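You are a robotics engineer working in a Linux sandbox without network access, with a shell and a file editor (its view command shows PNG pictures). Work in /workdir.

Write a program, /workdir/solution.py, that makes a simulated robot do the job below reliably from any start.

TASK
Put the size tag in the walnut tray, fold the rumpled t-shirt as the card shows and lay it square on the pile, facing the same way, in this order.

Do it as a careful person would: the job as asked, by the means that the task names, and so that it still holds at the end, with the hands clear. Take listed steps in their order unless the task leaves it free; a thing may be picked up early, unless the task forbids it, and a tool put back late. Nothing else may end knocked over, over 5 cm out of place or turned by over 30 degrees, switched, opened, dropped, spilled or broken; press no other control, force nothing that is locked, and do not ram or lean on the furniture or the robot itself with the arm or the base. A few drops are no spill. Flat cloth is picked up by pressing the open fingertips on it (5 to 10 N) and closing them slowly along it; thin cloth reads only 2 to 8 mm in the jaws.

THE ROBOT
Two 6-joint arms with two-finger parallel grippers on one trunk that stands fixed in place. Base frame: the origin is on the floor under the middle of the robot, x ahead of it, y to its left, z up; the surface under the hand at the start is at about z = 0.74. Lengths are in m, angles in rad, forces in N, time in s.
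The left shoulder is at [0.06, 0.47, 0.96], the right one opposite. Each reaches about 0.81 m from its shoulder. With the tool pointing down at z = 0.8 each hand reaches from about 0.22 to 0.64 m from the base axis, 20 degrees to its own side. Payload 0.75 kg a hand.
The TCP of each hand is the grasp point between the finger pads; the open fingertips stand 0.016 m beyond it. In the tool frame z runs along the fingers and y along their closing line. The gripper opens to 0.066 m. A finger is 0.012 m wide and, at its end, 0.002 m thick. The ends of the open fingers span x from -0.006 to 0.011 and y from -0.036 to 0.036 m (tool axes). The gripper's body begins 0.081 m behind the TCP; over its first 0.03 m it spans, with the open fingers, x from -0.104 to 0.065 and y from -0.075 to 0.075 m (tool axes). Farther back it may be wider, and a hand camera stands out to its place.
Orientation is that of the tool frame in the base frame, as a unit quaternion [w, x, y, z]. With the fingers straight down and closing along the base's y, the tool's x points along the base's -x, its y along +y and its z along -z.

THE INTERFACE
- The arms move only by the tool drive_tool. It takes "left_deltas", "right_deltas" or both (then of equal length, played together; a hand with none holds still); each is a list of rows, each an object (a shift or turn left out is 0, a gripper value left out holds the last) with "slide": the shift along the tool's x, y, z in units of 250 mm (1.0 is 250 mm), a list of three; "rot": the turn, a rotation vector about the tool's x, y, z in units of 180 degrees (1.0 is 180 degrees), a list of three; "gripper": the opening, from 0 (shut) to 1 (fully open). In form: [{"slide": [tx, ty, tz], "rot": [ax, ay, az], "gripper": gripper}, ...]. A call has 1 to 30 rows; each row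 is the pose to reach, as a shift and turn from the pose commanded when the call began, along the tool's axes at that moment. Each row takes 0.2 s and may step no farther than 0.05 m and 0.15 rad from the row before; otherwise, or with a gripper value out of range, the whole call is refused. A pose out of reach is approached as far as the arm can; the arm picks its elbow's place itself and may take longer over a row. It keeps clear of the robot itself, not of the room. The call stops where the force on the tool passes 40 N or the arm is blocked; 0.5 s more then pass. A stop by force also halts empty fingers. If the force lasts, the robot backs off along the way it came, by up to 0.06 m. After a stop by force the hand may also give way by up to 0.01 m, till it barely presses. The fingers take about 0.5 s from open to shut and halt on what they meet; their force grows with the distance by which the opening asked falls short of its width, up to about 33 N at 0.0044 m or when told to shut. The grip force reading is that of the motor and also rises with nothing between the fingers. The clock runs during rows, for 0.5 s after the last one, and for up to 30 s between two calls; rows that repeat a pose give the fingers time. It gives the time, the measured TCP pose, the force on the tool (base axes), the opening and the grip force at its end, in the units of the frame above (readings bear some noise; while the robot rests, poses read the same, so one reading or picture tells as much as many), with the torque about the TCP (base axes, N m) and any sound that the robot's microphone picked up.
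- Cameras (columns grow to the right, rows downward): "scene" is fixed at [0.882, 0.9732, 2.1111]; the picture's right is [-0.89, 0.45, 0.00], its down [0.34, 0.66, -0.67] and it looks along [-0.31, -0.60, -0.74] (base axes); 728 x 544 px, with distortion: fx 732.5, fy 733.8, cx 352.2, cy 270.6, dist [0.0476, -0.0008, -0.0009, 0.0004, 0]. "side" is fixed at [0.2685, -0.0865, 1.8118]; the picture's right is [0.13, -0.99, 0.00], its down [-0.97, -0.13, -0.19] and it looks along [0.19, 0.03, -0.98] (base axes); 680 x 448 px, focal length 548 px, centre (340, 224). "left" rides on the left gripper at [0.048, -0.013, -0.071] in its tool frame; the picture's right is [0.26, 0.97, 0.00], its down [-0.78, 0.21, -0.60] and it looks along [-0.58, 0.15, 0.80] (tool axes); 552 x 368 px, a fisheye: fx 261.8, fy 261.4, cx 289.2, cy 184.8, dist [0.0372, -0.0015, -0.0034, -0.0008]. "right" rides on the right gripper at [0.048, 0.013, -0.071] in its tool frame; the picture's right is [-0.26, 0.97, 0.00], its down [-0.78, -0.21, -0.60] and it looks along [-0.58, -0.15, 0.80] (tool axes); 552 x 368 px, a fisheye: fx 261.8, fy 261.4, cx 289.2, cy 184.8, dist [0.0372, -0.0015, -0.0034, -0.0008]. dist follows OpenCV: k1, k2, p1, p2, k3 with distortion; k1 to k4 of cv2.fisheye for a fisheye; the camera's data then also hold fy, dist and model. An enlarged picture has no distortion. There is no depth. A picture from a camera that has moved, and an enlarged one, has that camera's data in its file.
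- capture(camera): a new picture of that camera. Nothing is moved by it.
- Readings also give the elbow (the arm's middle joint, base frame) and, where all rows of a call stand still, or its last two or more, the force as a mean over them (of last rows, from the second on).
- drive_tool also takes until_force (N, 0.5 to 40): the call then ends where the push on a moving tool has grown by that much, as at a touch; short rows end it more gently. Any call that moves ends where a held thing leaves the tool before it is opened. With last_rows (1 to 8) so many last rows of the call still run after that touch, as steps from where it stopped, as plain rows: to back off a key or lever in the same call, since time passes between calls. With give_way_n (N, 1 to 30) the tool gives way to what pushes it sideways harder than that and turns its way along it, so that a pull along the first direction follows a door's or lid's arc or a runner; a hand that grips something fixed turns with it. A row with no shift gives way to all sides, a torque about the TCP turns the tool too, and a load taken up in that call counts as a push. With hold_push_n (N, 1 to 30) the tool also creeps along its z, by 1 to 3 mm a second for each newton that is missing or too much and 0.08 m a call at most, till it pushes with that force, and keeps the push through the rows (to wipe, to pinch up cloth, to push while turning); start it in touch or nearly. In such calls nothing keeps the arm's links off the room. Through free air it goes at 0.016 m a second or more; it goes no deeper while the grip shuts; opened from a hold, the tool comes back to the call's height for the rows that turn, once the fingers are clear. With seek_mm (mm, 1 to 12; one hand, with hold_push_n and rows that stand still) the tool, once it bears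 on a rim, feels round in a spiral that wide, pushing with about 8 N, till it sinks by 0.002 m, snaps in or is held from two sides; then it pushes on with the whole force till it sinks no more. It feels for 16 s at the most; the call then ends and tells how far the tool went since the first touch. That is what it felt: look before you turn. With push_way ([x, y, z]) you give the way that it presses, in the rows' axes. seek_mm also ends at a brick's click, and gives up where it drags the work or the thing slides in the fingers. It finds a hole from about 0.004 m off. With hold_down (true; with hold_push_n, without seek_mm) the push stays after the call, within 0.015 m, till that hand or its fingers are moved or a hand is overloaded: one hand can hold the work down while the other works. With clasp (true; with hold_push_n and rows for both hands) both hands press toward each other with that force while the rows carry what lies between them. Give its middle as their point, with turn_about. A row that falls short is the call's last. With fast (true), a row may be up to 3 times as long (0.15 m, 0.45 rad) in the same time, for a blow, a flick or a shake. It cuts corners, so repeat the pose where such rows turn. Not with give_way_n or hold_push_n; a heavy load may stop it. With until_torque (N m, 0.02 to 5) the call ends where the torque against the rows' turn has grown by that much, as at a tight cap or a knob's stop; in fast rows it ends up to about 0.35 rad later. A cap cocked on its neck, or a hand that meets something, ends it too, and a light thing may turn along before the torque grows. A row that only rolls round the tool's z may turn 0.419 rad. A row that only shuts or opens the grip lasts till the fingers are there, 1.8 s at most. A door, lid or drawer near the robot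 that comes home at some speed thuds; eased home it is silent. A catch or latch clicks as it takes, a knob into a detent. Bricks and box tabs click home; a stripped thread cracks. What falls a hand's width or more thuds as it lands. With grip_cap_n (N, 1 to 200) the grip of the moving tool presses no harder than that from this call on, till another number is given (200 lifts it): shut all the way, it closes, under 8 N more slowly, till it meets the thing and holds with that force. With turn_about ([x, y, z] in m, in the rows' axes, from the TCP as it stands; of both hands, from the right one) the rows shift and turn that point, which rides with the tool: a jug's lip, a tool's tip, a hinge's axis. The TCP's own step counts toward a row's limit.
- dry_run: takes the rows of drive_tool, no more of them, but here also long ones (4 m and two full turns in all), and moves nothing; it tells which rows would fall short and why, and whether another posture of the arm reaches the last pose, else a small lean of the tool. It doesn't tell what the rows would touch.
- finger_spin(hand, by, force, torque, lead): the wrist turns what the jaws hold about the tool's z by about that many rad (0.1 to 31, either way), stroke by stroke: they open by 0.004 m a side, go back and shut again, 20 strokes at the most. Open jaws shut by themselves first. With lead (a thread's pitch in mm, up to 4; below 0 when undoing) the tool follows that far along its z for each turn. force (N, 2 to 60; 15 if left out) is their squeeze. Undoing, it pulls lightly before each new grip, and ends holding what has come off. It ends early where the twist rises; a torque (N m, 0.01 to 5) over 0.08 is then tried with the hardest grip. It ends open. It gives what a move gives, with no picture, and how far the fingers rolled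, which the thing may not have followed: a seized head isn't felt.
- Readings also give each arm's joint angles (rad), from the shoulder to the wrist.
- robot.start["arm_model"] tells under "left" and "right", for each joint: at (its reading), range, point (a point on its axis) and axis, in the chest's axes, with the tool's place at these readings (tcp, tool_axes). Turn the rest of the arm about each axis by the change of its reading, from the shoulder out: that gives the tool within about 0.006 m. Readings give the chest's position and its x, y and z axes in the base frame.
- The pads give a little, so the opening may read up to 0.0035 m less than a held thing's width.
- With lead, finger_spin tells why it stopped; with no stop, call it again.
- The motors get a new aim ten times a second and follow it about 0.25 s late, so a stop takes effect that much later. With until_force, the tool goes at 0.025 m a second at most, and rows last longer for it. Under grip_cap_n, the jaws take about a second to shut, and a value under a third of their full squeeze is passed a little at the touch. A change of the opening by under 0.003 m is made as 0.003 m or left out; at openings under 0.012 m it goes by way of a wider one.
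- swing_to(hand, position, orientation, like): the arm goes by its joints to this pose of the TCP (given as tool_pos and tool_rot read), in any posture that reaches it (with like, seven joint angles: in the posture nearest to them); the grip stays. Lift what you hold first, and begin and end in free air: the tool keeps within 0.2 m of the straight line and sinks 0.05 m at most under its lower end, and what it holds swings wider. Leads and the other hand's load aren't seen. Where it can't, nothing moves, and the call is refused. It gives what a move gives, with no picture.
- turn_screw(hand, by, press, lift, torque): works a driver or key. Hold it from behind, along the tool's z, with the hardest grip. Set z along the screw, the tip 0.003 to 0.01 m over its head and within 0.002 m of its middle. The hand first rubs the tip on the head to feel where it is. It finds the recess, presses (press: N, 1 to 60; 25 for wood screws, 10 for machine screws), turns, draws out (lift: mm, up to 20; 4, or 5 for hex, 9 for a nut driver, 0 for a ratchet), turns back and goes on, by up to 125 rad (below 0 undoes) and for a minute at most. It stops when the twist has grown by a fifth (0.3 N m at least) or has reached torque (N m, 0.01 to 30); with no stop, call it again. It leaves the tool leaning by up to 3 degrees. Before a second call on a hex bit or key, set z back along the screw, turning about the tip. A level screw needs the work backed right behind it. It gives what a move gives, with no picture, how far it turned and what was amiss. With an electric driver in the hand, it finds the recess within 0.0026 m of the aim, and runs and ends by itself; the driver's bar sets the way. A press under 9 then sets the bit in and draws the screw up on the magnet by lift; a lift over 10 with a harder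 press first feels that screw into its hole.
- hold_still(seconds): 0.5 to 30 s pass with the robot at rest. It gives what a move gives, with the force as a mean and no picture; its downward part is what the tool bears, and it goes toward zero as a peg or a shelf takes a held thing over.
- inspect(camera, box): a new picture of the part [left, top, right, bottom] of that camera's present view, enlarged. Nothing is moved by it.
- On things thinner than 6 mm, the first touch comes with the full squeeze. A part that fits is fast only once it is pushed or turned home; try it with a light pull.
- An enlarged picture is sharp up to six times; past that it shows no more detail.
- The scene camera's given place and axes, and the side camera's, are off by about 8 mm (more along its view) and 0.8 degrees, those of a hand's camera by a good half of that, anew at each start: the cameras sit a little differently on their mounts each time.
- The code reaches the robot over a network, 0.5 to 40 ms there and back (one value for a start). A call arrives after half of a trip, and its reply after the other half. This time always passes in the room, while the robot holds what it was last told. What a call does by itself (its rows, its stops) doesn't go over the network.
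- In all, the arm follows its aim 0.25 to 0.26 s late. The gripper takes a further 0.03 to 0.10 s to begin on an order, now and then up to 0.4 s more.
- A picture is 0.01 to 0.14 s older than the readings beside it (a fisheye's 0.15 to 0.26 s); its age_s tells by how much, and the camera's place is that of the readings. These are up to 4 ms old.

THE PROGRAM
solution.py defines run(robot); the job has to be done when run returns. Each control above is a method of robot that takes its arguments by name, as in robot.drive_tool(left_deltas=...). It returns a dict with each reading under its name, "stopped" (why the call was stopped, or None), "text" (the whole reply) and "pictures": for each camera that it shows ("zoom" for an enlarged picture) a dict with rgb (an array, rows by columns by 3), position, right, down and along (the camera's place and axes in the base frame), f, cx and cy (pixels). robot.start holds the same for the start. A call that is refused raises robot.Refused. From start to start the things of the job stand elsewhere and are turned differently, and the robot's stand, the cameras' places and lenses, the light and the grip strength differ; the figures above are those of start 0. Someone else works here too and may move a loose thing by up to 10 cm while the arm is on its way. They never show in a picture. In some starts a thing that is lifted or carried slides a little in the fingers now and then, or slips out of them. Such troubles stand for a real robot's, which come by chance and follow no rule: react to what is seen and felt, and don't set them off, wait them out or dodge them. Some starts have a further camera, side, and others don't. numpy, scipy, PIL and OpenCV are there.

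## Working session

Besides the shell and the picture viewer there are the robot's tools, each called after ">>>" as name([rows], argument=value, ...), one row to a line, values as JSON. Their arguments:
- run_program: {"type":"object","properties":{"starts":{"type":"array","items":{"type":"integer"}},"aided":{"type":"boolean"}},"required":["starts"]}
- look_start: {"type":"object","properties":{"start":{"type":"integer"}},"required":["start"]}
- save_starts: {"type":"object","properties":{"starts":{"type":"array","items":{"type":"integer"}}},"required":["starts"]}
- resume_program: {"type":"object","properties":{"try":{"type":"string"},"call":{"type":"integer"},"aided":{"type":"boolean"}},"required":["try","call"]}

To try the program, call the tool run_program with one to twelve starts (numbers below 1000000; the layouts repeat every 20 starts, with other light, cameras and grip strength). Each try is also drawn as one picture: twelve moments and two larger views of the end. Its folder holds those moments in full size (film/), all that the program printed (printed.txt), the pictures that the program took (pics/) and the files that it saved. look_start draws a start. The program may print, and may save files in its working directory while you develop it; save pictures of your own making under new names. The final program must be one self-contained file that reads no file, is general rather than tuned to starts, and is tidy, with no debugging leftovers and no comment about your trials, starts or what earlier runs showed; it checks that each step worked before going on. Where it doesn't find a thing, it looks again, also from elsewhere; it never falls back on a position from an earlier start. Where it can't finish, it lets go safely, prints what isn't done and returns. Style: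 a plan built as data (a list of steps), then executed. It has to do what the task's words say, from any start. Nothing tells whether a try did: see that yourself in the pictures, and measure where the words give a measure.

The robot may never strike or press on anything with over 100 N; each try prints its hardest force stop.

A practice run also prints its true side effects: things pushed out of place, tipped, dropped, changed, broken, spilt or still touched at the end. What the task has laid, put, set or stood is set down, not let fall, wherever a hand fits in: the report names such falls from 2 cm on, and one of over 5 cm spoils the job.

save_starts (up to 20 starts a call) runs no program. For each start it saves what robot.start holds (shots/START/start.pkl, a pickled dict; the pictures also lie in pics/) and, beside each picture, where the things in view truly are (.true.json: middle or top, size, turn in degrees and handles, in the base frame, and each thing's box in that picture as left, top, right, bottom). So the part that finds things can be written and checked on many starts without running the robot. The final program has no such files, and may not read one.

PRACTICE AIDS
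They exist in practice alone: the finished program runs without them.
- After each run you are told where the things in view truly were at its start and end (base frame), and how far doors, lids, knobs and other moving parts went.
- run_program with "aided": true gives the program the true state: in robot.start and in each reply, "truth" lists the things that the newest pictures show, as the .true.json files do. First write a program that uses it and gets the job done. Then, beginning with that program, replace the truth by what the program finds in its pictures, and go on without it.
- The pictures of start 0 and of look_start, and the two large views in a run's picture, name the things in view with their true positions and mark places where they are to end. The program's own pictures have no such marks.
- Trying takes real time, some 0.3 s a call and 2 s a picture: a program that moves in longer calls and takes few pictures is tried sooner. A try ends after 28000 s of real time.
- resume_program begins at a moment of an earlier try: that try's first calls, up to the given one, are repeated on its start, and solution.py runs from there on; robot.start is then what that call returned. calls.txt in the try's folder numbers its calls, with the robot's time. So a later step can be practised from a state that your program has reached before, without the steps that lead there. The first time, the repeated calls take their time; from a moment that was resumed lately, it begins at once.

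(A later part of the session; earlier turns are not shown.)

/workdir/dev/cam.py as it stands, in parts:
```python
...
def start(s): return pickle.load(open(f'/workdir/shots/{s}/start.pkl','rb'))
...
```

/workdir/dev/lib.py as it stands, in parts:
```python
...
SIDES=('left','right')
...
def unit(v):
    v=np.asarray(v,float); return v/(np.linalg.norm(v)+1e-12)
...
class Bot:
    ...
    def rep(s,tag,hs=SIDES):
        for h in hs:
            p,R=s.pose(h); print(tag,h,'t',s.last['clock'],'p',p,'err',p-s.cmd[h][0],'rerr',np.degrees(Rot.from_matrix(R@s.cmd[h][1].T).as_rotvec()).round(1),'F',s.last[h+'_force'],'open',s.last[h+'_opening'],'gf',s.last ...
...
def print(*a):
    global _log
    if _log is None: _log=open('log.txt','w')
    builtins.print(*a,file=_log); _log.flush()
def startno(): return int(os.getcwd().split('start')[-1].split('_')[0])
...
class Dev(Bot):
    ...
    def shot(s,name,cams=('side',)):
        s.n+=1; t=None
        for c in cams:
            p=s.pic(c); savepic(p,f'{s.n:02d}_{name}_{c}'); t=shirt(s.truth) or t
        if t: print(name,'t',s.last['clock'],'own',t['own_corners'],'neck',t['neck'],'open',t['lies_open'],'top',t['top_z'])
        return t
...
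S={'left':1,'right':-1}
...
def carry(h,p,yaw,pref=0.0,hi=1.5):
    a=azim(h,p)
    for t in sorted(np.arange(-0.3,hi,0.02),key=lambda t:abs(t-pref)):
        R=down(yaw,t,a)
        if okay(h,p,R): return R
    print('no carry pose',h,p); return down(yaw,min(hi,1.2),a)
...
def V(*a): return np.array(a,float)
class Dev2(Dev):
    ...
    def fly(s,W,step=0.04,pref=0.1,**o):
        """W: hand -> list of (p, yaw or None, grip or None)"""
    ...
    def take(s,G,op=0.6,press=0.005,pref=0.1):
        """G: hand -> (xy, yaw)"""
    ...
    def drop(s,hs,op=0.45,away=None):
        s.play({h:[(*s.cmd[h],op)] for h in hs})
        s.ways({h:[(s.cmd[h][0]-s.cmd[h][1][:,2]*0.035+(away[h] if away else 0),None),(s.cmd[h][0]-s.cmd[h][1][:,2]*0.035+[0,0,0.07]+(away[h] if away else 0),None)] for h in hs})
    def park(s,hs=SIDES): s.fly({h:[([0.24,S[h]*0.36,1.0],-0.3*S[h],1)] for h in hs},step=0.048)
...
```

View /workdir/v/a.png

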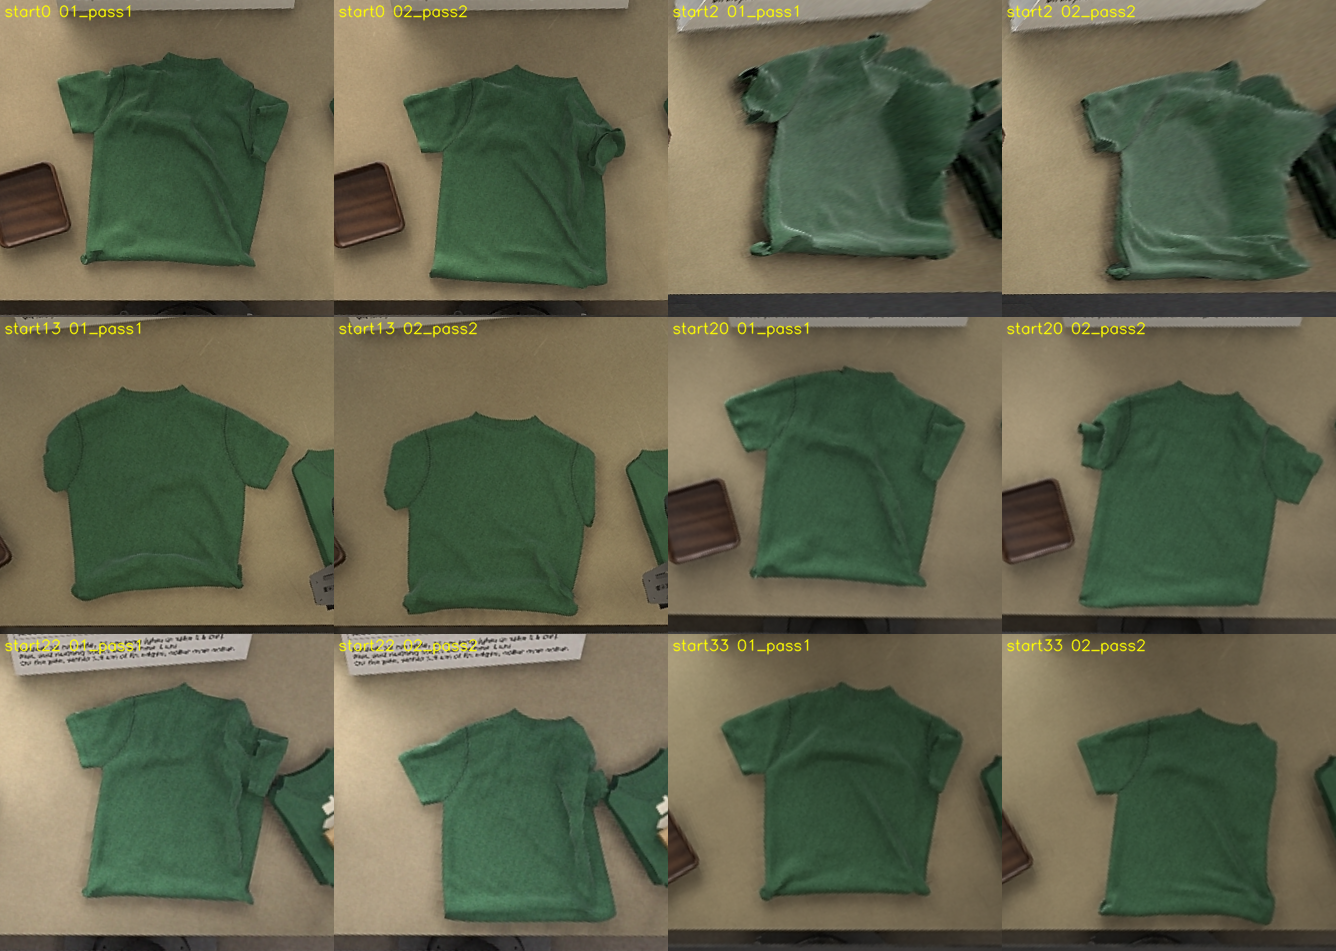

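```bash
cd /workdir; ls; ls runs; cat dev/lib.py; cat solution.py
```

```text
dev
pics
runs
shots
solution.py
start0
v
002_start0
003_start0
004_start0
004_start10
004_start19
004_start8
005_start0
005_start10
005_start19
005_start7
005_start8
005_start9
006_start0
006_start27
006_start47
006_start7
007_start0
007_start13
007_start20
007_start33
007_start40
007_start53
008_start0
008_start13
008_start2
008_start20
008_start22
008_start33
import numpy as np, time
from scipy.spatial.transform import Rotation as Rot
np.set_printoptions(precision=4,suppress=True,linewidth=200)
SIDES=('left','right')
SH={'left':np.array([0.06,0.47,0.96]),'right':np.array([0.06,-0.47,0.96])}
def unit(v):
    v=np.asarray(v,float); return v/(np.linalg.norm(v)+1e-12)
def quatR(q): return Rot.from_quat([q[1],q[2],q[3],q[0]]).as_matrix()
def frame(d,c):
    z=unit(d); y=unit(np.asarray(c,float)-z*np.dot(c,z)); return np.stack([np.cross(y,z),y,z],1)
def down(yaw=0.0,tilt=0.0,tdir=None):
    """fingers down, front of hand facing yaw; leaned by tilt so the fingers point towards tdir"""
    R=Rot.from_euler('z',yaw).as_matrix()@np.diag([-1.,1,-1])
    if tdir is None: tdir=yaw
    return Rot.from_rotvec(tilt*np.array([np.sin(tdir),-np.cos(tdir),0])).as_matrix()@R
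def azim(side,p): return np.arctan2(p[1]-SH[side][1],p[0]-SH[side][0])
L1,L2,L3=0.30594,0.3,0.2
def ik(side,p,R):
    w=np.asarray(p)-R[:,2]*L3-SH[side]; psi=np.arctan2(w[1],w[0]); r=np.hypot(w[0],w[1]); D=np.linalg.norm(w)
    c=(D*D+L1*L1-L2*L2)/(2*D*L1)
    if c>=1: return None
    a1=np.arctan2(r,w[2])-np.arccos(c); e=L1*np.array([np.sin(a1),np.cos(a1)]); a2=np.arctan2(r-e[0],w[2]-e[1])
    F=Rot.from_euler('ZY',[psi,a2]).as_matrix()
    q5,q6,q7=Rot.from_matrix(F.T@R).as_euler('ZYZ')
    s=-1 if side=='left' else 1
    return np.array([s*psi,a1-0.1974,a2-a1+0.1974,s*q5,q6,s*q7])
class Bot:
    def __init__(s,robot):
        s.r=robot; s.last=robot.start; s.cmd={}; s.g={}
        for h in SIDES:
            s.sync(h); s.g[h]=min(1,s.last[h+'_opening']/0.066)
    def pose(s,h): return np.array(s.last[h+'_tool_pos']),quatR(s.last[h+'_tool_rot'])
    def sync(s,h): s.cmd[h]=s.pose(h)
    def play(s,paths,**o):
        n=max(len(v) for v in paths.values())
        for i0 in range(0,n,30):
            kw={}; end={}
            for h,path in paths.items():
                path=list(path)+[path[-1]]*(n-len(path)); p0,R0=s.cmd[h]; rows=[]
                for p,R,g in path[i0:i0+30]:
                    row={'slide':[float(x) for x in R0.T@(p-p0)/0.25],'rot':[float(x) for x in Rot.from_matrix(R0.T@R).as_rotvec()/np.pi]}
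                    if g is not None: row['gripper']=float(g); s.g[h]=g
                    rows.append(row); end[h]=(np.array(p),R)
                kw[h+'_deltas']=rows
            s.last=s.r.drive_tool(**kw,**o); s.cmd.update(end)
            extra=[l for l in s.last['text'].split('\n') if not l.startswith(('left_','right_','chest','clock','left joints','right joints','stopped','stops so far'))]
            if extra: print('  note:',extra)
            if s.last['stopped']:
                print('  stopped:',s.last['stopped'])
                for h in paths: s.sync(h)
                return False
        return True
    def line(s,h,ways,step=0.04,rs=0.14,n=None):
        out=[]; p0,R0=s.cmd[h]
        for w in ways:
            p=np.array(w[0],float); R=w[1] if len(w)>1 and w[1] is not None else R0; g=w[2] if len(w)>2 else None
            rv=Rot.from_matrix(R0.T@R).as_rotvec()
            k=max(1,int(np.ceil(max(np.linalg.norm(p-p0)/step,np.linalg.norm(rv)/rs))),n or 1)
            for i in range(1,k+1): out.append((p0+(p-p0)*i/k,R0@Rot.from_rotvec(rv*i/k).as_matrix(),g))
            p0,R0=p,R
        return out
    def go(s,step=0.04,opts={},**tg):
        n=max(len(s.line(h,[w],step)) for h,w in tg.items())
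        return s.play({h:s.line(h,[w],step,n=n) for h,w in tg.items()},**opts)
    def grip(s,h,g,n=1,**o):
        p,R=s.cmd[h]; g0=s.g[h]
        return s.play({h:[(p,R,g0+(g-g0)*(i+1)/n) for i in range(n)]},**o)
    def rep(s,tag,hs=SIDES):
        for h in hs:
            p,R=s.pose(h); print(tag,h,'t',s.last['clock'],'p',p,'err',p-s.cmd[h][0],'rerr',np.degrees(Rot.from_matrix(R@s.cmd[h][1].T).as_rotvec()).round(1),'F',s.last[h+'_force'],'open',s.last[h+'_opening'],'gf',s.last[h+'_finger_force'])
    def pic(s,c):
        r=s.r.capture(camera=c); s.truth=r.get('truth'); return r['pictures'][c]
def shirt(tr):
    tr=tr['things'] if isinstance(tr,dict) else tr
    for t in tr:
        if t['name'].startswith('rumpled'): return t

def reach_tilt(h,p,margin=0.585):
    for t in np.arange(0,0.9,0.05):
        R=down(azim(h,p),t); w=np.asarray(p)-R[:,2]*L3-SH[h]; q=ik(h,p,R)
        if q is not None and q[1]<1.15 and np.linalg.norm(w)<0.595: return t
    return 0.9

import os, builtins, json
from PIL import Image
_log=None
def print(*a):
    global _log
    if _log is None: _log=open('log.txt','w')
    builtins.print(*a,file=_log); _log.flush()
def startno(): return int(os.getcwd().split('start')[-1].split('_')[0])
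def savepic(p,name):
    os.makedirs('my',exist_ok=True)
    Image.fromarray(p['rgb']).save(f'my/{name}.png')
    json.dump({k:(v.tolist() if isinstance(v,np.ndarray) else v) for k,v in p.items() if k!='rgb'},open(f'my/{name}.json','w'))
ZT=0.74
def tipz(R): return ZT+0.016*abs(R[2,2])+0.006*np.hypot(R[0,2],R[1,2])
class Dev(Bot):
    n=0
    def shot(s,name,cams=('side',)):
        s.n+=1; t=None
        for c in cams:
            p=s.pic(c); savepic(p,f'{s.n:02d}_{name}_{c}'); t=shirt(s.truth) or t
        if t: print(name,'t',s.last['clock'],'own',t['own_corners'],'neck',t['neck'],'open',t['lies_open'],'top',t['top_z'])
        return t
    def resync(s,hs=SIDES):
        for h in hs: s.sync(h)
    def pinch(s,T,op=0.6,press=0.007,close=(0.5,0),hover=0.05):
        """T: hand -> (xy, R)"""
        P={h:np.array([v[0][0],v[0][1],tipz(v[1])]) for h,v in T.items()}
        n=max(len(s.line(h,[(P[h]+[0,0,hover],T[h][1],op)])) for h in T)
        s.play({h:s.line(h,[(P[h]+[0,0,hover],T[h][1],op)],n=n)+s.line_from(P[h]+[0,0,hover],P[h]+[0,0,0.008],T[h][1],op,2) for h in T})
        paths={}
        for h in T:
            e=(s.pose(h)[0]-s.cmd[h][0])*[1,1,0]; q=P[h]-e-[0,0,press]
            paths[h]=s.line(h,[(q,None,op)],n=3)
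        s.play(paths); s.rep('press',T)
        s.play({h:[(*s.cmd[h],op*g) for g in close] for h in T}); s.rep('pinch',T)
        return P
    def line_from(s,a,b,R,g,n): return [(a+(b-a)*(i+1)/n,R,g) for i in range(n)]
    def ways(s,W,step=0.04,**o):
        """W: hand -> list of waypoints, played in step"""
        paths={h:[] for h in W}; keep=dict(s.cmd)
        for k in range(len(next(iter(W.values())))):
            n=max(len(s.line(h,[W[h][k]],step)) for h in W)
            for h in W:
                seg=s.line(h,[W[h][k]],step,n=n); paths[h]+=seg; s.cmd[h]=seg[-1][:2]
        s.cmd=keep
        return s.play(paths,**o)
def nat(h,p,lo=0.15): return down(azim(h,p),max(lo,reach_tilt(h,p)))
def unfold(b,t,hA='left',xh=0.24,y0=0.0,w=0.135):
    hB='right' if hA=='left' else 'left'; sg=1 if hA=='left' else -1
    oc=np.array(t['own_corners']); c=np.array(t['centre'])
    P=oc[1]+0.012*unit((c-oc[1])*[1,1,0]); P[2]=0.756; R=nat(hA,P)
    b.go(**{hA:([P[0],P[1],0.9],R),hB:([0.3,-0.35*sg,1.05],down(0.6*sg,0.3))})
    b.pinch({hA:(P,R)})
    H=np.array([0.40,-0.0*sg,1.31])
    b.ways({hA:[([P[0],P[1],0.95],R),(H,down(azim(hA,H),1.3)),([0.40,-0.04*sg,1.24],down(azim(hA,H),1.25)),([0.40,0.0*sg,1.1],down(-0.9*sg,0.9)),([0.40,0.24*sg,0.87],down(-0.7*sg,0.3))]})
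    t=b.shot('cone'); oc=np.array(t['own_corners'])
    P=oc[0]+0.012*unit((np.array(t['centre'])-oc[0])*[1,1,0]); P[2]=0.756; R=nat(hB,P)
    b.go(**{hB:([P[0],P[1],0.9],R)})
    b.pinch({hB:(P,R)})
    b.go(**{hB:([P[0],P[1],0.87],R)})
    S={'left':1,'right':-1}
    b.ways({h:[([0.42,y0+S[h]*w*0.9,1.0],down(-0.7*S[h],0.5)),([0.45,y0+S[h]*w,1.25],down(-0.7*S[h],1.1))] for h in SIDES}); b.rep('hang2')
    t=b.shot('hang2',('side','scene'))
    b.ways({h:[([xh+0.38,y0+S[h]*w,1.22],down(-0.5*S[h],1.15)),([xh+0.38,y0+S[h]*w,1.15],down(-0.5*S[h],1.05)),([xh+0.3,y0+S[h]*w,1.02],down(-0.6*S[h],0.7)),([xh+0.08,y0+S[h]*w,0.82],down(-0.9*S[h],0.2)),([xh,y0+S[h]*w,0.765],down(-1.0*S[h],0.15))] for h in SIDES}); b.rep('laid')
    b.play({h:[(*b.cmd[h],0.5)] for h in SIDES})
    b.ways({h:[(b.cmd[h][0]+[-0.01,S[h]*0.02,0.08],None),([0.28,S[h]*0.42,1.05],down(0,0))] for h in SIDES})
    return b.shot('flat',('side','scene'))
S={'left':1,'right':-1}
def facing(h,p,yaw,lo=0.15):
    """closing axis across yaw; lean along yaw just enough to reach"""
    a=azim(h,p); yaw=a+((yaw-a+np.pi/2)%np.pi-np.pi/2)
    for t in np.arange(lo,0.86,0.05):
        R=down(yaw,t); q=ik(h,p,R)
        if q is not None and q[1]<1.15 and np.linalg.norm(np.asarray(p)-R[:,2]*L3-SH[h])<0.595: return R
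    if abs(yaw-a)<0.11: return down(a,0.85)
    return facing(h,p,yaw+0.1*np.sign(a-yaw),lo)
def ang(v): return np.arctan2(v[1],v[0])
def lay(b,xh,y0,w,endyaw=0.8,endtilt=0.6):
    b.ways({h:[([xh+0.38,y0+S[h]*w,1.22],down(-0.5*S[h],1.15)),([xh+0.38,y0+S[h]*w,1.15],down(-0.5*S[h],1.05)),([xh+0.3,y0+S[h]*w,1.02],down(-0.6*S[h],0.7)),([xh+0.10,y0+S[h]*w,0.82],down(-endyaw*S[h],endtilt)),([xh+0.04,y0+S[h]*w,0.765],down(-endyaw*S[h],endtilt)),([xh,y0+S[h]*w,0.755],None)] for h in SIDES}); b.rep('laid')
    b.play({h:[(*b.cmd[h],0.4)] for h in SIDES})
    b.ways({h:[(b.cmd[h][0]-b.cmd[h][1][:,2]*0.04+[0,0,0.01],None),(b.cmd[h][0]-b.cmd[h][1][:,2]*0.04+[0,0,0.1],None),([0.28,S[h]*0.42,1.05],down(0,0))] for h in SIDES})
def okay(h,p,R):
    q=ik(h,p,R)
    return q is not None and q[1]<1.19 and np.linalg.norm(np.asarray(p)-R[:,2]*L3-SH[h])<0.598 and 0.25<q[4]<2.1 and abs(q[3])<2.0 and abs(q[5])<2.95
def carry(h,p,yaw,pref=0.0,hi=1.5):
    a=azim(h,p)
    for t in sorted(np.arange(-0.3,hi,0.02),key=lambda t:abs(t-pref)):
        R=down(yaw,t,a)
        if okay(h,p,R): return R
    print('no carry pose',h,p); return down(yaw,min(hi,1.2),a)
def level(h,p,yaw,pref=0.1):
    a=azim(h,p); yaw=a+((yaw-a+np.pi/2)%np.pi-np.pi/2)
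    for k in range(16):
        y=yaw+np.sign(a-yaw)*min(0.1*k,abs(a-yaw))
        for t in sorted(np.arange(-0.3,0.86,0.02),key=lambda t:abs(t-pref)):
            R=down(y,t)
            if okay(h,p,R): return R,y
    print('no level pose',h,p); return down(a,0.85),a
def V(*a): return np.array(a,float)
class Dev2(Dev):
    yaw={'left':0,'right':0}
    def fly(s,W,step=0.04,pref=0.1,**o):
        """W: hand -> list of (p, yaw or None, grip or None)"""
        paths={h:[] for h in W}; cur={h:(s.cmd[h][0],s.yaw[h]) for h in W}; Rs={h:s.cmd[h][1] for h in W}
        for k in range(len(next(iter(W.values())))):
            tg={h:(V(*W[h][k][0]),cur[h][1] if len(W[h][k])<2 or W[h][k][1] is None else W[h][k][1]) for h in W}
            n=max(1,*[int(np.ceil(max(np.linalg.norm(tg[h][0]-cur[h][0])/step,abs(tg[h][1]-cur[h][1])/0.12))) for h in W])
            for i in range(1,n+1):
                row={}
                for h in W:
                    p=cur[h][0]+(tg[h][0]-cur[h][0])*i/n; y=cur[h][1]+(tg[h][1]-cur[h][1])*i/n
                    row[h]=(p,carry(h,p,y,pref))
                m=max(1,*[int(np.ceil(np.linalg.norm(Rot.from_matrix(Rs[h].T@row[h][1]).as_rotvec())/0.145)) for h in W])
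                for h in W:
                    p0=paths[h][-1][0] if paths[h] else s.cmd[h][0]; rv=Rot.from_matrix(Rs[h].T@row[h][1]).as_rotvec()
                    paths[h]+=[(p0+(row[h][0]-p0)*j/m,Rs[h]@Rot.from_rotvec(rv*j/m).as_matrix(),W[h][k][2] if len(W[h][k])>2 else None) for j in range(1,m+1)]
                    Rs[h]=row[h][1]
            cur=tg
        for h in W: s.yaw[h]=cur[h][1]
        return s.play(paths,**o)
    def take(s,G,op=0.6,press=0.005,pref=0.1):
        """G: hand -> (xy, yaw)"""
        T={}
        for h,(xy,yaw) in G.items():
            R,y=level(h,V(xy[0],xy[1],0.75),yaw,pref); T[h]=(xy,R); s.yaw[h]=y
        if max(np.linalg.norm(s.cmd[h][0][:2]-T[h][0][:2]) for h in T)>0.05: s.go(**{h:(V(*T[h][0][:2],0.86),T[h][1],op) for h in T})
        P=s.pinch(T,op=op,press=press,close=(0,))
        for h in T:
            if s.last[h+'_opening']>0.015: s.play({h:[(*s.cmd[h],0)]}); s.rep('again',[h])
        return P
    def drop(s,hs,op=0.45,away=None):
        s.play({h:[(*s.cmd[h],op)] for h in hs})
        s.ways({h:[(s.cmd[h][0]-s.cmd[h][1][:,2]*0.035+(away[h] if away else 0),None),(s.cmd[h][0]-s.cmd[h][1][:,2]*0.035+[0,0,0.07]+(away[h] if away else 0),None)] for h in hs})
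    def park(s,hs=SIDES): s.fly({h:[([0.24,S[h]*0.36,1.0],-0.3*S[h],1)] for h in hs},step=0.048)
def lay2(b,P,xh,y0,w,fling=False):
    b.fly({h:[([*P[h][:2],0.85],),([0.42,y0+S[h]*w*0.9,1.0],-0.8*S[h]),([0.45,y0+S[h]*w,1.22],),([xh+0.37,y0+S[h]*w,1.21],),([xh+0.37,y0+S[h]*w,1.14],),([xh+0.28,y0+S[h]*w,1.0],),([xh+0.12,y0+S[h]*w,0.82],),([xh+0.06,y0+S[h]*w,0.775],),([xh,y0+S[h]*w,0.758],)] for h in SIDES},pref=0.4,step=0.048); b.rep('laid')
    b.drop(SIDES,away={h:V(-0.01,0.01*S[h],0) for h in SIDES})
def pass1(b,t,xh=0.27):
    oc=np.array(t['own_corners']); c=np.array(t['centre'])
    u=unit((oc[1]-oc[0])*[1,1,0]); v=np.array([-u[1],u[0],0])
    PR=oc[0]-0.0351*u-0.0123*v+0.014*u; PL=oc[1]+0.012*unit((c-oc[1])*[1,1,0])
    P=b.take({'left':(PL,ang(c-oc[1])),'right':(PR,ang(u))})
    lay2(b,P,xh,0,0.155); b.park()
    return b.shot('pass1')
def pass2(b,t,xh=0.25,w=0.15):
    oc=np.array(t['own_corners']); u=unit((oc[1]-oc[0])*[1,1,0]); f=V(u[1],-u[0],0)
    d={'left':unit(f-u),'right':unit(f+u)}
    P=b.take({h:(oc[1 if h=='left' else 0]+0.017*d[h],ang(d[h])) for h in SIDES})
    lay2(b,P,xh,0,w); b.park()
    return b.shot('pass2')
import sys; sys.path.insert(0,'/workdir/dev')
from lib import *
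def run(robot):
    b=Dev2(robot); T0=time.time(); K=startno()
    t=pass1(b,shirt(robot.start['truth']))
    t=pass2(b,t,w=[0.145,0.155][K//20%2])
    print('end',time.time()-T0)
```

```bash
cd /workdir; cat dev/cam.py; cat dev/show.py; cat dev/tops.py; ls shots/0 shots/0/pics; cat shots/0/pics/000_side.true.json | head -c 3000
```

```text
import numpy as np, cv2, json, pickle, glob
from PIL import Image
def project(p, P):
    P=np.asarray(P,float); d=P-np.asarray(p['position'])
    x=d@np.asarray(p['right']); y=d@np.asarray(p['down']); z=d@np.asarray(p['along'])
    fx=p['f']; fy=p.get('fy',fx); k=p.get('dist'); m=p.get('model')
    if m=='fisheye':
        r=np.hypot(x,y)+1e-12; t=np.arctan2(r,z); t2=t*t
        td=t*(1+t2*(k[0]+t2*(k[1]+t2*(k[2]+t2*k[3])))); a=x/r*td; b=y/r*td
        bad=t>1.35
    else:
        zz=np.maximum(z,1e-3); a=x/zz; b=y/zz; bad=z<1e-3
        if k is not None:
            r2=a*a+b*b; g=1+r2*(k[0]+r2*(k[1]+r2*k[4])); bad=bad|(r2>2.5)
            a,b=a*g+2*k[2]*a*b+k[3]*(r2+2*a*a), b*g+k[2]*(r2+2*b*b)+2*k[3]*a*b
    uv=np.stack([fx*a+p['cx'],fy*b+p['cy']],-1); uv[bad]=-1e4
    return uv
def ortho(p,z=0.74,x0=0.1,x1=1.0,y0=-0.75,y1=0.75,res=0.003):
    xs=np.arange(x1,x0,-res); ys=np.arange(y1,y0,-res)
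    X,Y=np.meshgrid(xs,ys,indexing='ij')
    uv=project(p,np.stack([X,Y,np.full_like(X,z)],-1)).astype(np.float32)
    return cv2.remap(p['rgb'],uv[...,0],uv[...,1],cv2.INTER_LINEAR)
def load(png):
    p=json.load(open(png[:-4]+'.json')); p['rgb']=np.array(Image.open(png).convert('RGB')); return p
def start(s): return pickle.load(open(f'/workdir/shots/{s}/start.pkl','rb'))
def truth(s):
    T={}
    for f in sorted(glob.glob(f'/workdir/shots/{s}/pics/*.true.json')):
        for t in json.load(open(f))['things']:
            if 'top' in t: continue
            n=t['name']
            if n.startswith('folded'): n='top' if t['centre'][2]>0.76 else 'bottom'
            T.setdefault(n,t)
    return T
def montage(ims,cols,path,labels=None):
    h=max(i.shape[0] for i in ims); w=max(i.shape[1] for i in ims); rows=(len(ims)+cols-1)//cols
    M=np.zeros((rows*h,cols*w,3),np.uint8)
    for k,im in enumerate(ims):
        if im.ndim==2: im=np.dstack([im]*3)
        im=np.ascontiguousarray(im).copy()
        if labels: cv2.putText(im,str(labels[k]),(4,16),cv2.FONT_HERSHEY_SIMPLEX,0.5,(255,255,0),1,cv2.LINE_AA)
        M[k//cols*h:k//cols*h+im.shape[0],k%cols*w:k%cols*w+im.shape[1]]=im
    Image.fromarray(M).save(path)
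def pics(run,cam='*'):
    return sorted(glob.glob(f'/workdir/runs/{run}/pics/*_{cam}.png'))
import sys
from cam import *
def mine(run,pat): return sorted(glob.glob(f'/workdir/runs/{run}/my/{pat}.png'))
def runs(n): return sorted([r.split('/')[-1] for r in glob.glob(f'/workdir/runs/{n}_*')],key=lambda r:int(r.split('start')[-1].split('_')[0]))
def crop(p,c,half,n=400):
    c=np.array(c,float); u=project(p,c[None])[0]; w=p['f']*half/np.linalg.norm(np.array(p['position'])-c); k=n/2/w
    return cv2.warpAffine(p['rgb'],np.array([[k,0,n/2-u[0]*k],[0,k,n/2-u[1]*k]]),(n,n),flags=cv2.INTER_CUBIC)
def top(p,res=0.002,x0=0.15,x1=0.8,y0=-0.35,y1=0.4,z=0.745): return ortho(p,z,x0,x1,y0,y1,res)
from show import *
n=sys.argv[1]; pats=sys.argv[2].split(','); cols=int(sys.argv[3]); res=float(sys.argv[4]) if len(sys.argv)>4 else 0.0018
ims=[];L=[]
for r in runs(n):
    for pat in pats:
        for f in mine(r,f'*{pat}_side'): ims.append(top(load(f),res,0.17,0.74,-0.3,0.3)); L.append(r[4:]+' '+f.split('/')[-1][:-9])
montage(ims,cols,'../v/a.png',L)
shots/0:
pics
start.pkl

shots/0/pics:
000_left.json
000_left.png
000_left.true.json
000_right.json
000_right.png
000_right.true.json
000_scene.json
000_scene.png
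000_scene.true.json
000_side.json
000_side.png
000_side.true.json
{"time_s": 0.0, "things": [{"name": "size tag", "centre": [0.476, -0.416, 0.791], "size": [0.09, 0.04, 0.018], "yaw": -61.0, "tilt": 0, "foot_top_z": [0.782, 0.8], "box": [504, 224, 558, 260]}, {"name": "walnut tray", "top": [0.371, 0.249, 0.745], "size": [0.114, 0.114], "yaw": -74.0}, {"name": "rumpled green t-shirt", "centre": [0.363, 0.039, 0.773], "corners": [[0.259, 0.096, 0.751], [0.336, -0.075, 0.752], [0.444, 0.029, 0.81], [0.415, 0.139, 0.745]], "top_z": 0.843, "own_corners": [[0.317, -0.043, 0.742], [0.282, 0.13, 0.745], [0.353, 0.107, 0.741], [0.368, 0.018, 0.741]], "lies_open": 0.18, "neck": [0.375, 0.106, 0.742], "box": [238, 221, 340, 323]}, {"name": "folded green t-shirt", "centre": [0.501, -0.411, 0.771], "size": [0.189, 0.229, 0.021], "yaw": -66.0, "tilt": 0, "foot_top_z": [0.761, 0.782], "box": [467, 171, 585, 295]}, {"name": "folded green t-shirt", "centre": [0.508, -0.404, 0.75], "size": [0.189, 0.229, 0.021], "yaw": -68.0, "tilt": 0, "foot_top_z": [0.738, 0.762], "box": [461, 173, 525, 293]}, {"name": "walnut tray", "centre": [0.371, 0.249, 0.751], "size": [0.13, 0.13, 0.022], "yaw": -74.0, "tilt": 0, "foot_top_z": [0.74, 0.762], "box": [139, 220, 214, 276]}]}
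```

View /workdir/start0/pics/000_scene.png

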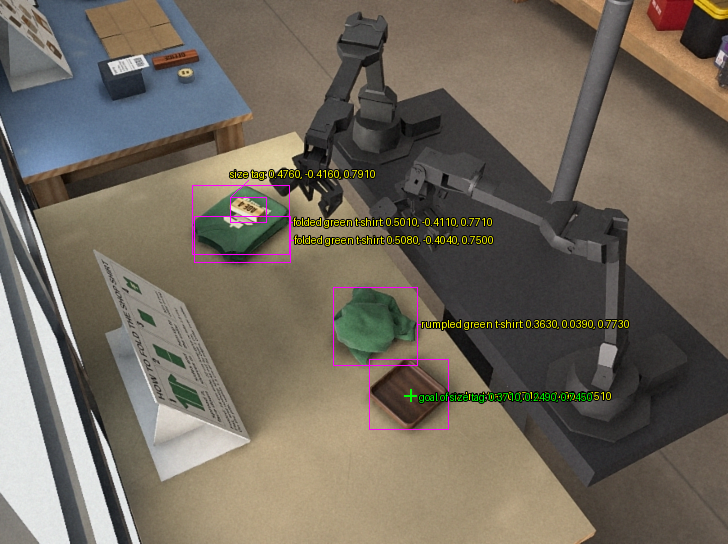

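View /workdir/start0/pics/000_side.png

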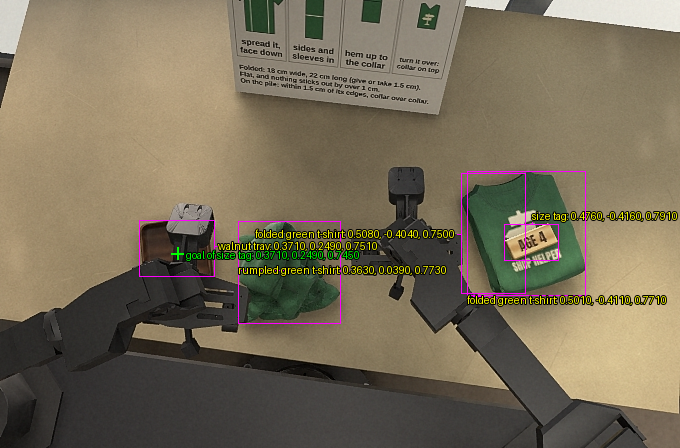

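```bash
cd /workdir/dev; python3 tops.py 008 pass1,pass2 4; ls ../runs/008_start0 ../runs/008_start0/my; cat ../runs/008_start0/calls.txt
```

```text
../runs/008_start0:
calls.txt
film
film.png
log.txt
my
pics
printed.txt
solution.py

../runs/008_start0/my:
01_pass1_side.json
01_pass1_side.png
02_pass2_side.json
02_pass2_side.png
1 3.2 s drive_tool
2 4.6 s drive_tool
3 5.7 s drive_tool
4 6.8 s drive_tool
5 13.4 s drive_tool
6 16.4 s drive_tool
7 17.3 s drive_tool
8 18.6 s drive_tool
9 20.6 s drive_tool
10 20.6 s capture
11 22.9 s drive_tool
12 24.2 s drive_tool
13 25.4 s drive_tool
14 27.3 s drive_tool
15 33.9 s drive_tool
16 35.6 s drive_tool
17 36.6 s drive_tool
18 37.9 s drive_tool
19 39.9 s drive_tool
20 39.9 s capture
```

View /workdir/v/a.png

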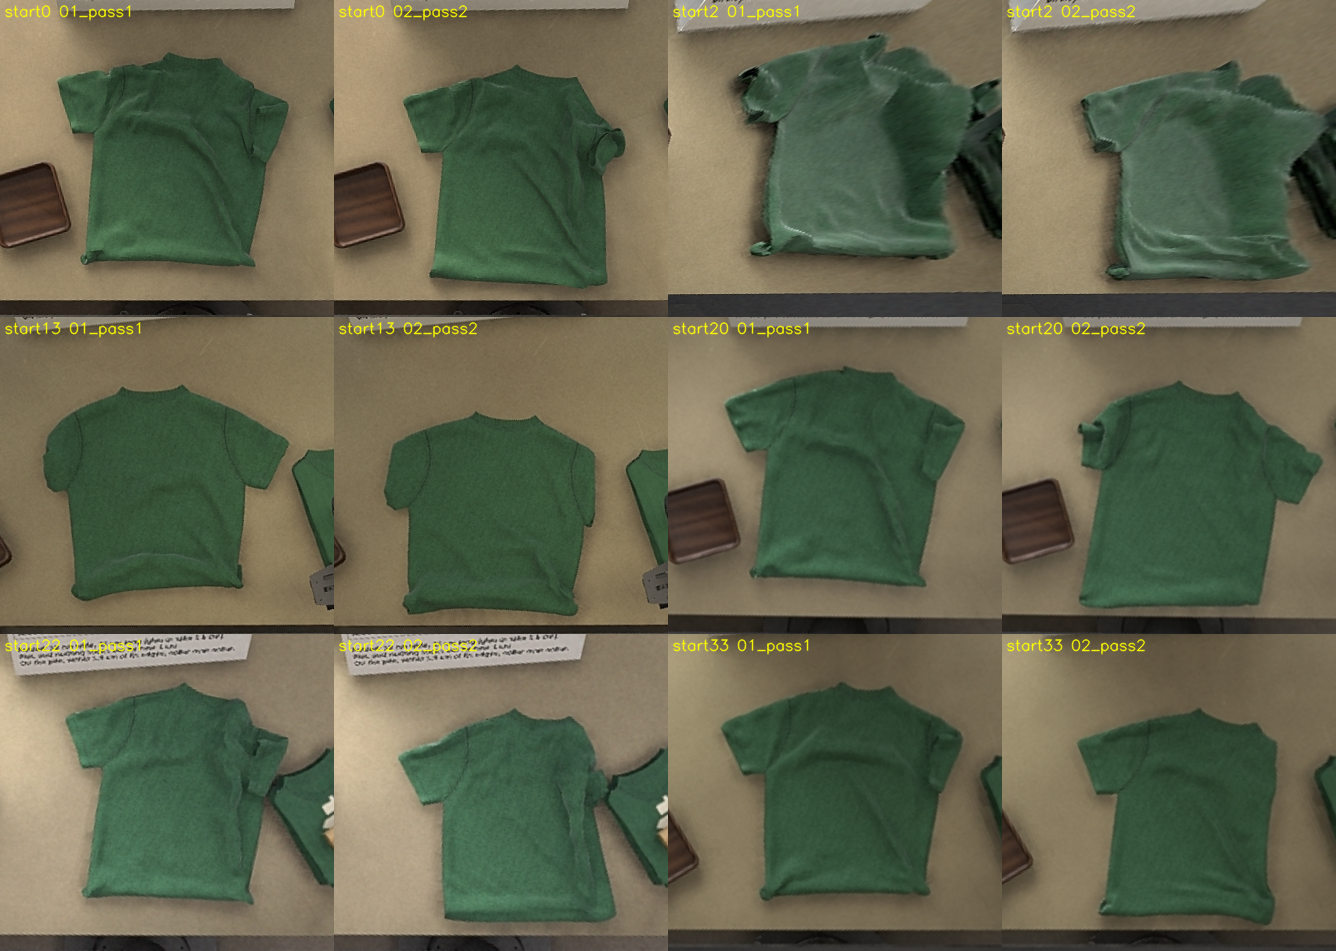

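```bash
cd /workdir; cat >> dev/lib.py <<'EOF'
def parked(b):
    for h in SIDES:
        p=V(0.24,S[h]*0.36,1.0); b.yaw[h]=-0.3*S[h]; b.cmd[h]=(p,carry(h,p,b.yaw[h],0.1)); b.g[h]=1
def axes(t):
    oc=np.array(t['own_corners']); m=(oc[0]+oc[1])/2; n=np.array(t['neck'])
    f=unit((n-m)*[1,1,0]); return oc,n,f,V(-f[1],f[0],0)
def pass3(b,t,xh=0.25,a=0.12,back=0.04,w=None,y0=0.0):
    oc,n,f,u=axes(t); w=w or a
    P=b.take({h:(n-back*f+S[h]*a*u,-0.5*S[h]) for h in SIDES})
    xe=xh+0.41-back
    b.fly({h:[([*P[h][:2]-[0.02,0],0.83],),([0.48,y0+S[h]*w,1.0],),([0.40,y0+S[h]*w,1.2],),([xh+0.0,y0+S[h]*w,1.19],)] for h in SIDES},pref=0.2,step=0.048)
    b.shot('hang',('scene',))
    b.fly({h:[([xh+0.0,y0+S[h]*w,1.14],),([xh+0.08,y0+S[h]*w,1.05],),([xe-0.10,y0+S[h]*w,0.83],),([xe-0.04,y0+S[h]*w,0.775],),([xe,y0+S[h]*w,0.757],)] for h in SIDES},pref=0.2,step=0.04); b.rep('laid')
    b.drop(SIDES); b.park()
    return b.shot('pass3')
EOF
cat > solution.py <<'EOF'
import sys; sys.path.insert(0,'/workdir/dev')
from lib import *
def run(robot):
    b=Dev2(robot); T0=time.time(); K=startno(); parked(b)
    print(os.getcwd(),list(robot.start.keys()))
    t=b.shot('begin')
    t=pass3(b,t)
    print('end',time.time()-T0)
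EOF
```

```text
(no output)
```

>>> resume_program(try="008_start20", call=10, aided=true)

```text
start 20: the program ran to its end; ended at 46 s after 12 calls; force stops 0; side effects: none; picture: runs/009_start20/film.png
truly, at the start (base frame, m): size tag middle [0.476, -0.416, 0.791], turned -61.0 degrees; walnut tray top [0.371, 0.249, 0.745], turned -74.0 degrees; rumpled green t-shirt middle [0.363, 0.039, 0.773], its own corners (two of the hem, then the upper outer ends) [[0.317, -0.043, 0.742], [0.282, 0.13, 0.745], [0.353, 0.107, 0.741], [0.368, 0.018, 0.741]], the middle of its top edge [0.375, 0.106, 0.742], 18% lying open; walnut tray middle [0.371, 0.249, 0.751], turned -74.0 degrees; folded green t-shirt middle [0.501, -0.411, 0.771], turned -66.0 degrees; folded green t-shirt middle [0.508, -0.404, 0.75], turned -68.0 degrees
truly, at the end (base frame, m): size tag middle [0.476, -0.416, 0.791], turned -61.0 degrees; walnut tray top [0.371, 0.249, 0.745], turned -74.0 degrees; rumpled green t-shirt middle [0.457, -0.011, 0.745], its own corners (two of the hem, then the upper outer ends) [[0.244, -0.176, 0.742], [0.224, 0.134, 0.742], [0.566, 0.149, 0.741], [0.53, -0.193, 0.746]], the middle of its top edge [0.659, 0.004, 0.742], 88% lying open; walnut tray middle [0.371, 0.249, 0.751], turned -74.0 degrees; folded green t-shirt middle [0.501, -0.411, 0.771], turned -66.0 degrees; folded green t-shirt middle [0.508, -0.404, 0.75], turned -68.0 degrees
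```

>>> resume_program(try="008_start13", call=10, aided=true)

```text
start 13: the program ran to its end; ended at 50 s after 12 calls; force stops 0; side effects: none; picture: runs/010_start13/film.png
truly, at the start (base frame, m): size tag middle [0.394, -0.37, 0.791], turned -67.0 degrees; walnut tray top [0.341, 0.335, 0.745], turned -58.0 degrees; rumpled green t-shirt middle [0.482, 0.085, 0.773], its own corners (two of the hem, then the upper outer ends) [[0.461, -0.008, 0.742], [0.379, 0.149, 0.745], [0.454, 0.147, 0.741], [0.493, 0.066, 0.741]], the middle of its top edge [0.476, 0.152, 0.742], 18% lying open; folded green t-shirt middle [0.419, -0.367, 0.771], turned -72.0 degrees; walnut tray middle [0.341, 0.335, 0.751], turned -58.0 degrees; folded green t-shirt middle [0.428, -0.357, 0.75], turned -74.0 degrees
truly, at the end (base frame, m): size tag middle [0.394, -0.37, 0.791], turned -67.0 degrees; walnut tray top [0.341, 0.335, 0.745], turned -58.0 degrees; rumpled green t-shirt middle [0.457, -0.017, 0.746], its own corners (two of the hem, then the upper outer ends) [[0.247, -0.163, 0.75], [0.245, 0.111, 0.743], [0.524, 0.205, 0.741], [0.521, -0.151, 0.741]], the middle of its top edge [0.656, -0.005, 0.742], 86% lying open; walnut tray middle [0.341, 0.335, 0.751], turned -58.0 degrees; folded green t-shirt middle [0.419, -0.367, 0.771], turned -72.0 degrees; folded green t-shirt middle [0.428, -0.357, 0.75], turned -74.0 degrees
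```

```bash
cd /workdir; ls -lt runs | head -5
```

```text
total 120
drwxr-xr-x 5 agent agent 4096 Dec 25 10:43 010_start13
drwxr-xr-x 5 agent agent 4096 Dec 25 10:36 009_start20
drwxr-xr-x 5 agent agent 4096 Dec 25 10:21 008_start13
drwxr-xr-x 5 agent agent 4096 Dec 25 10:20 008_start20
```

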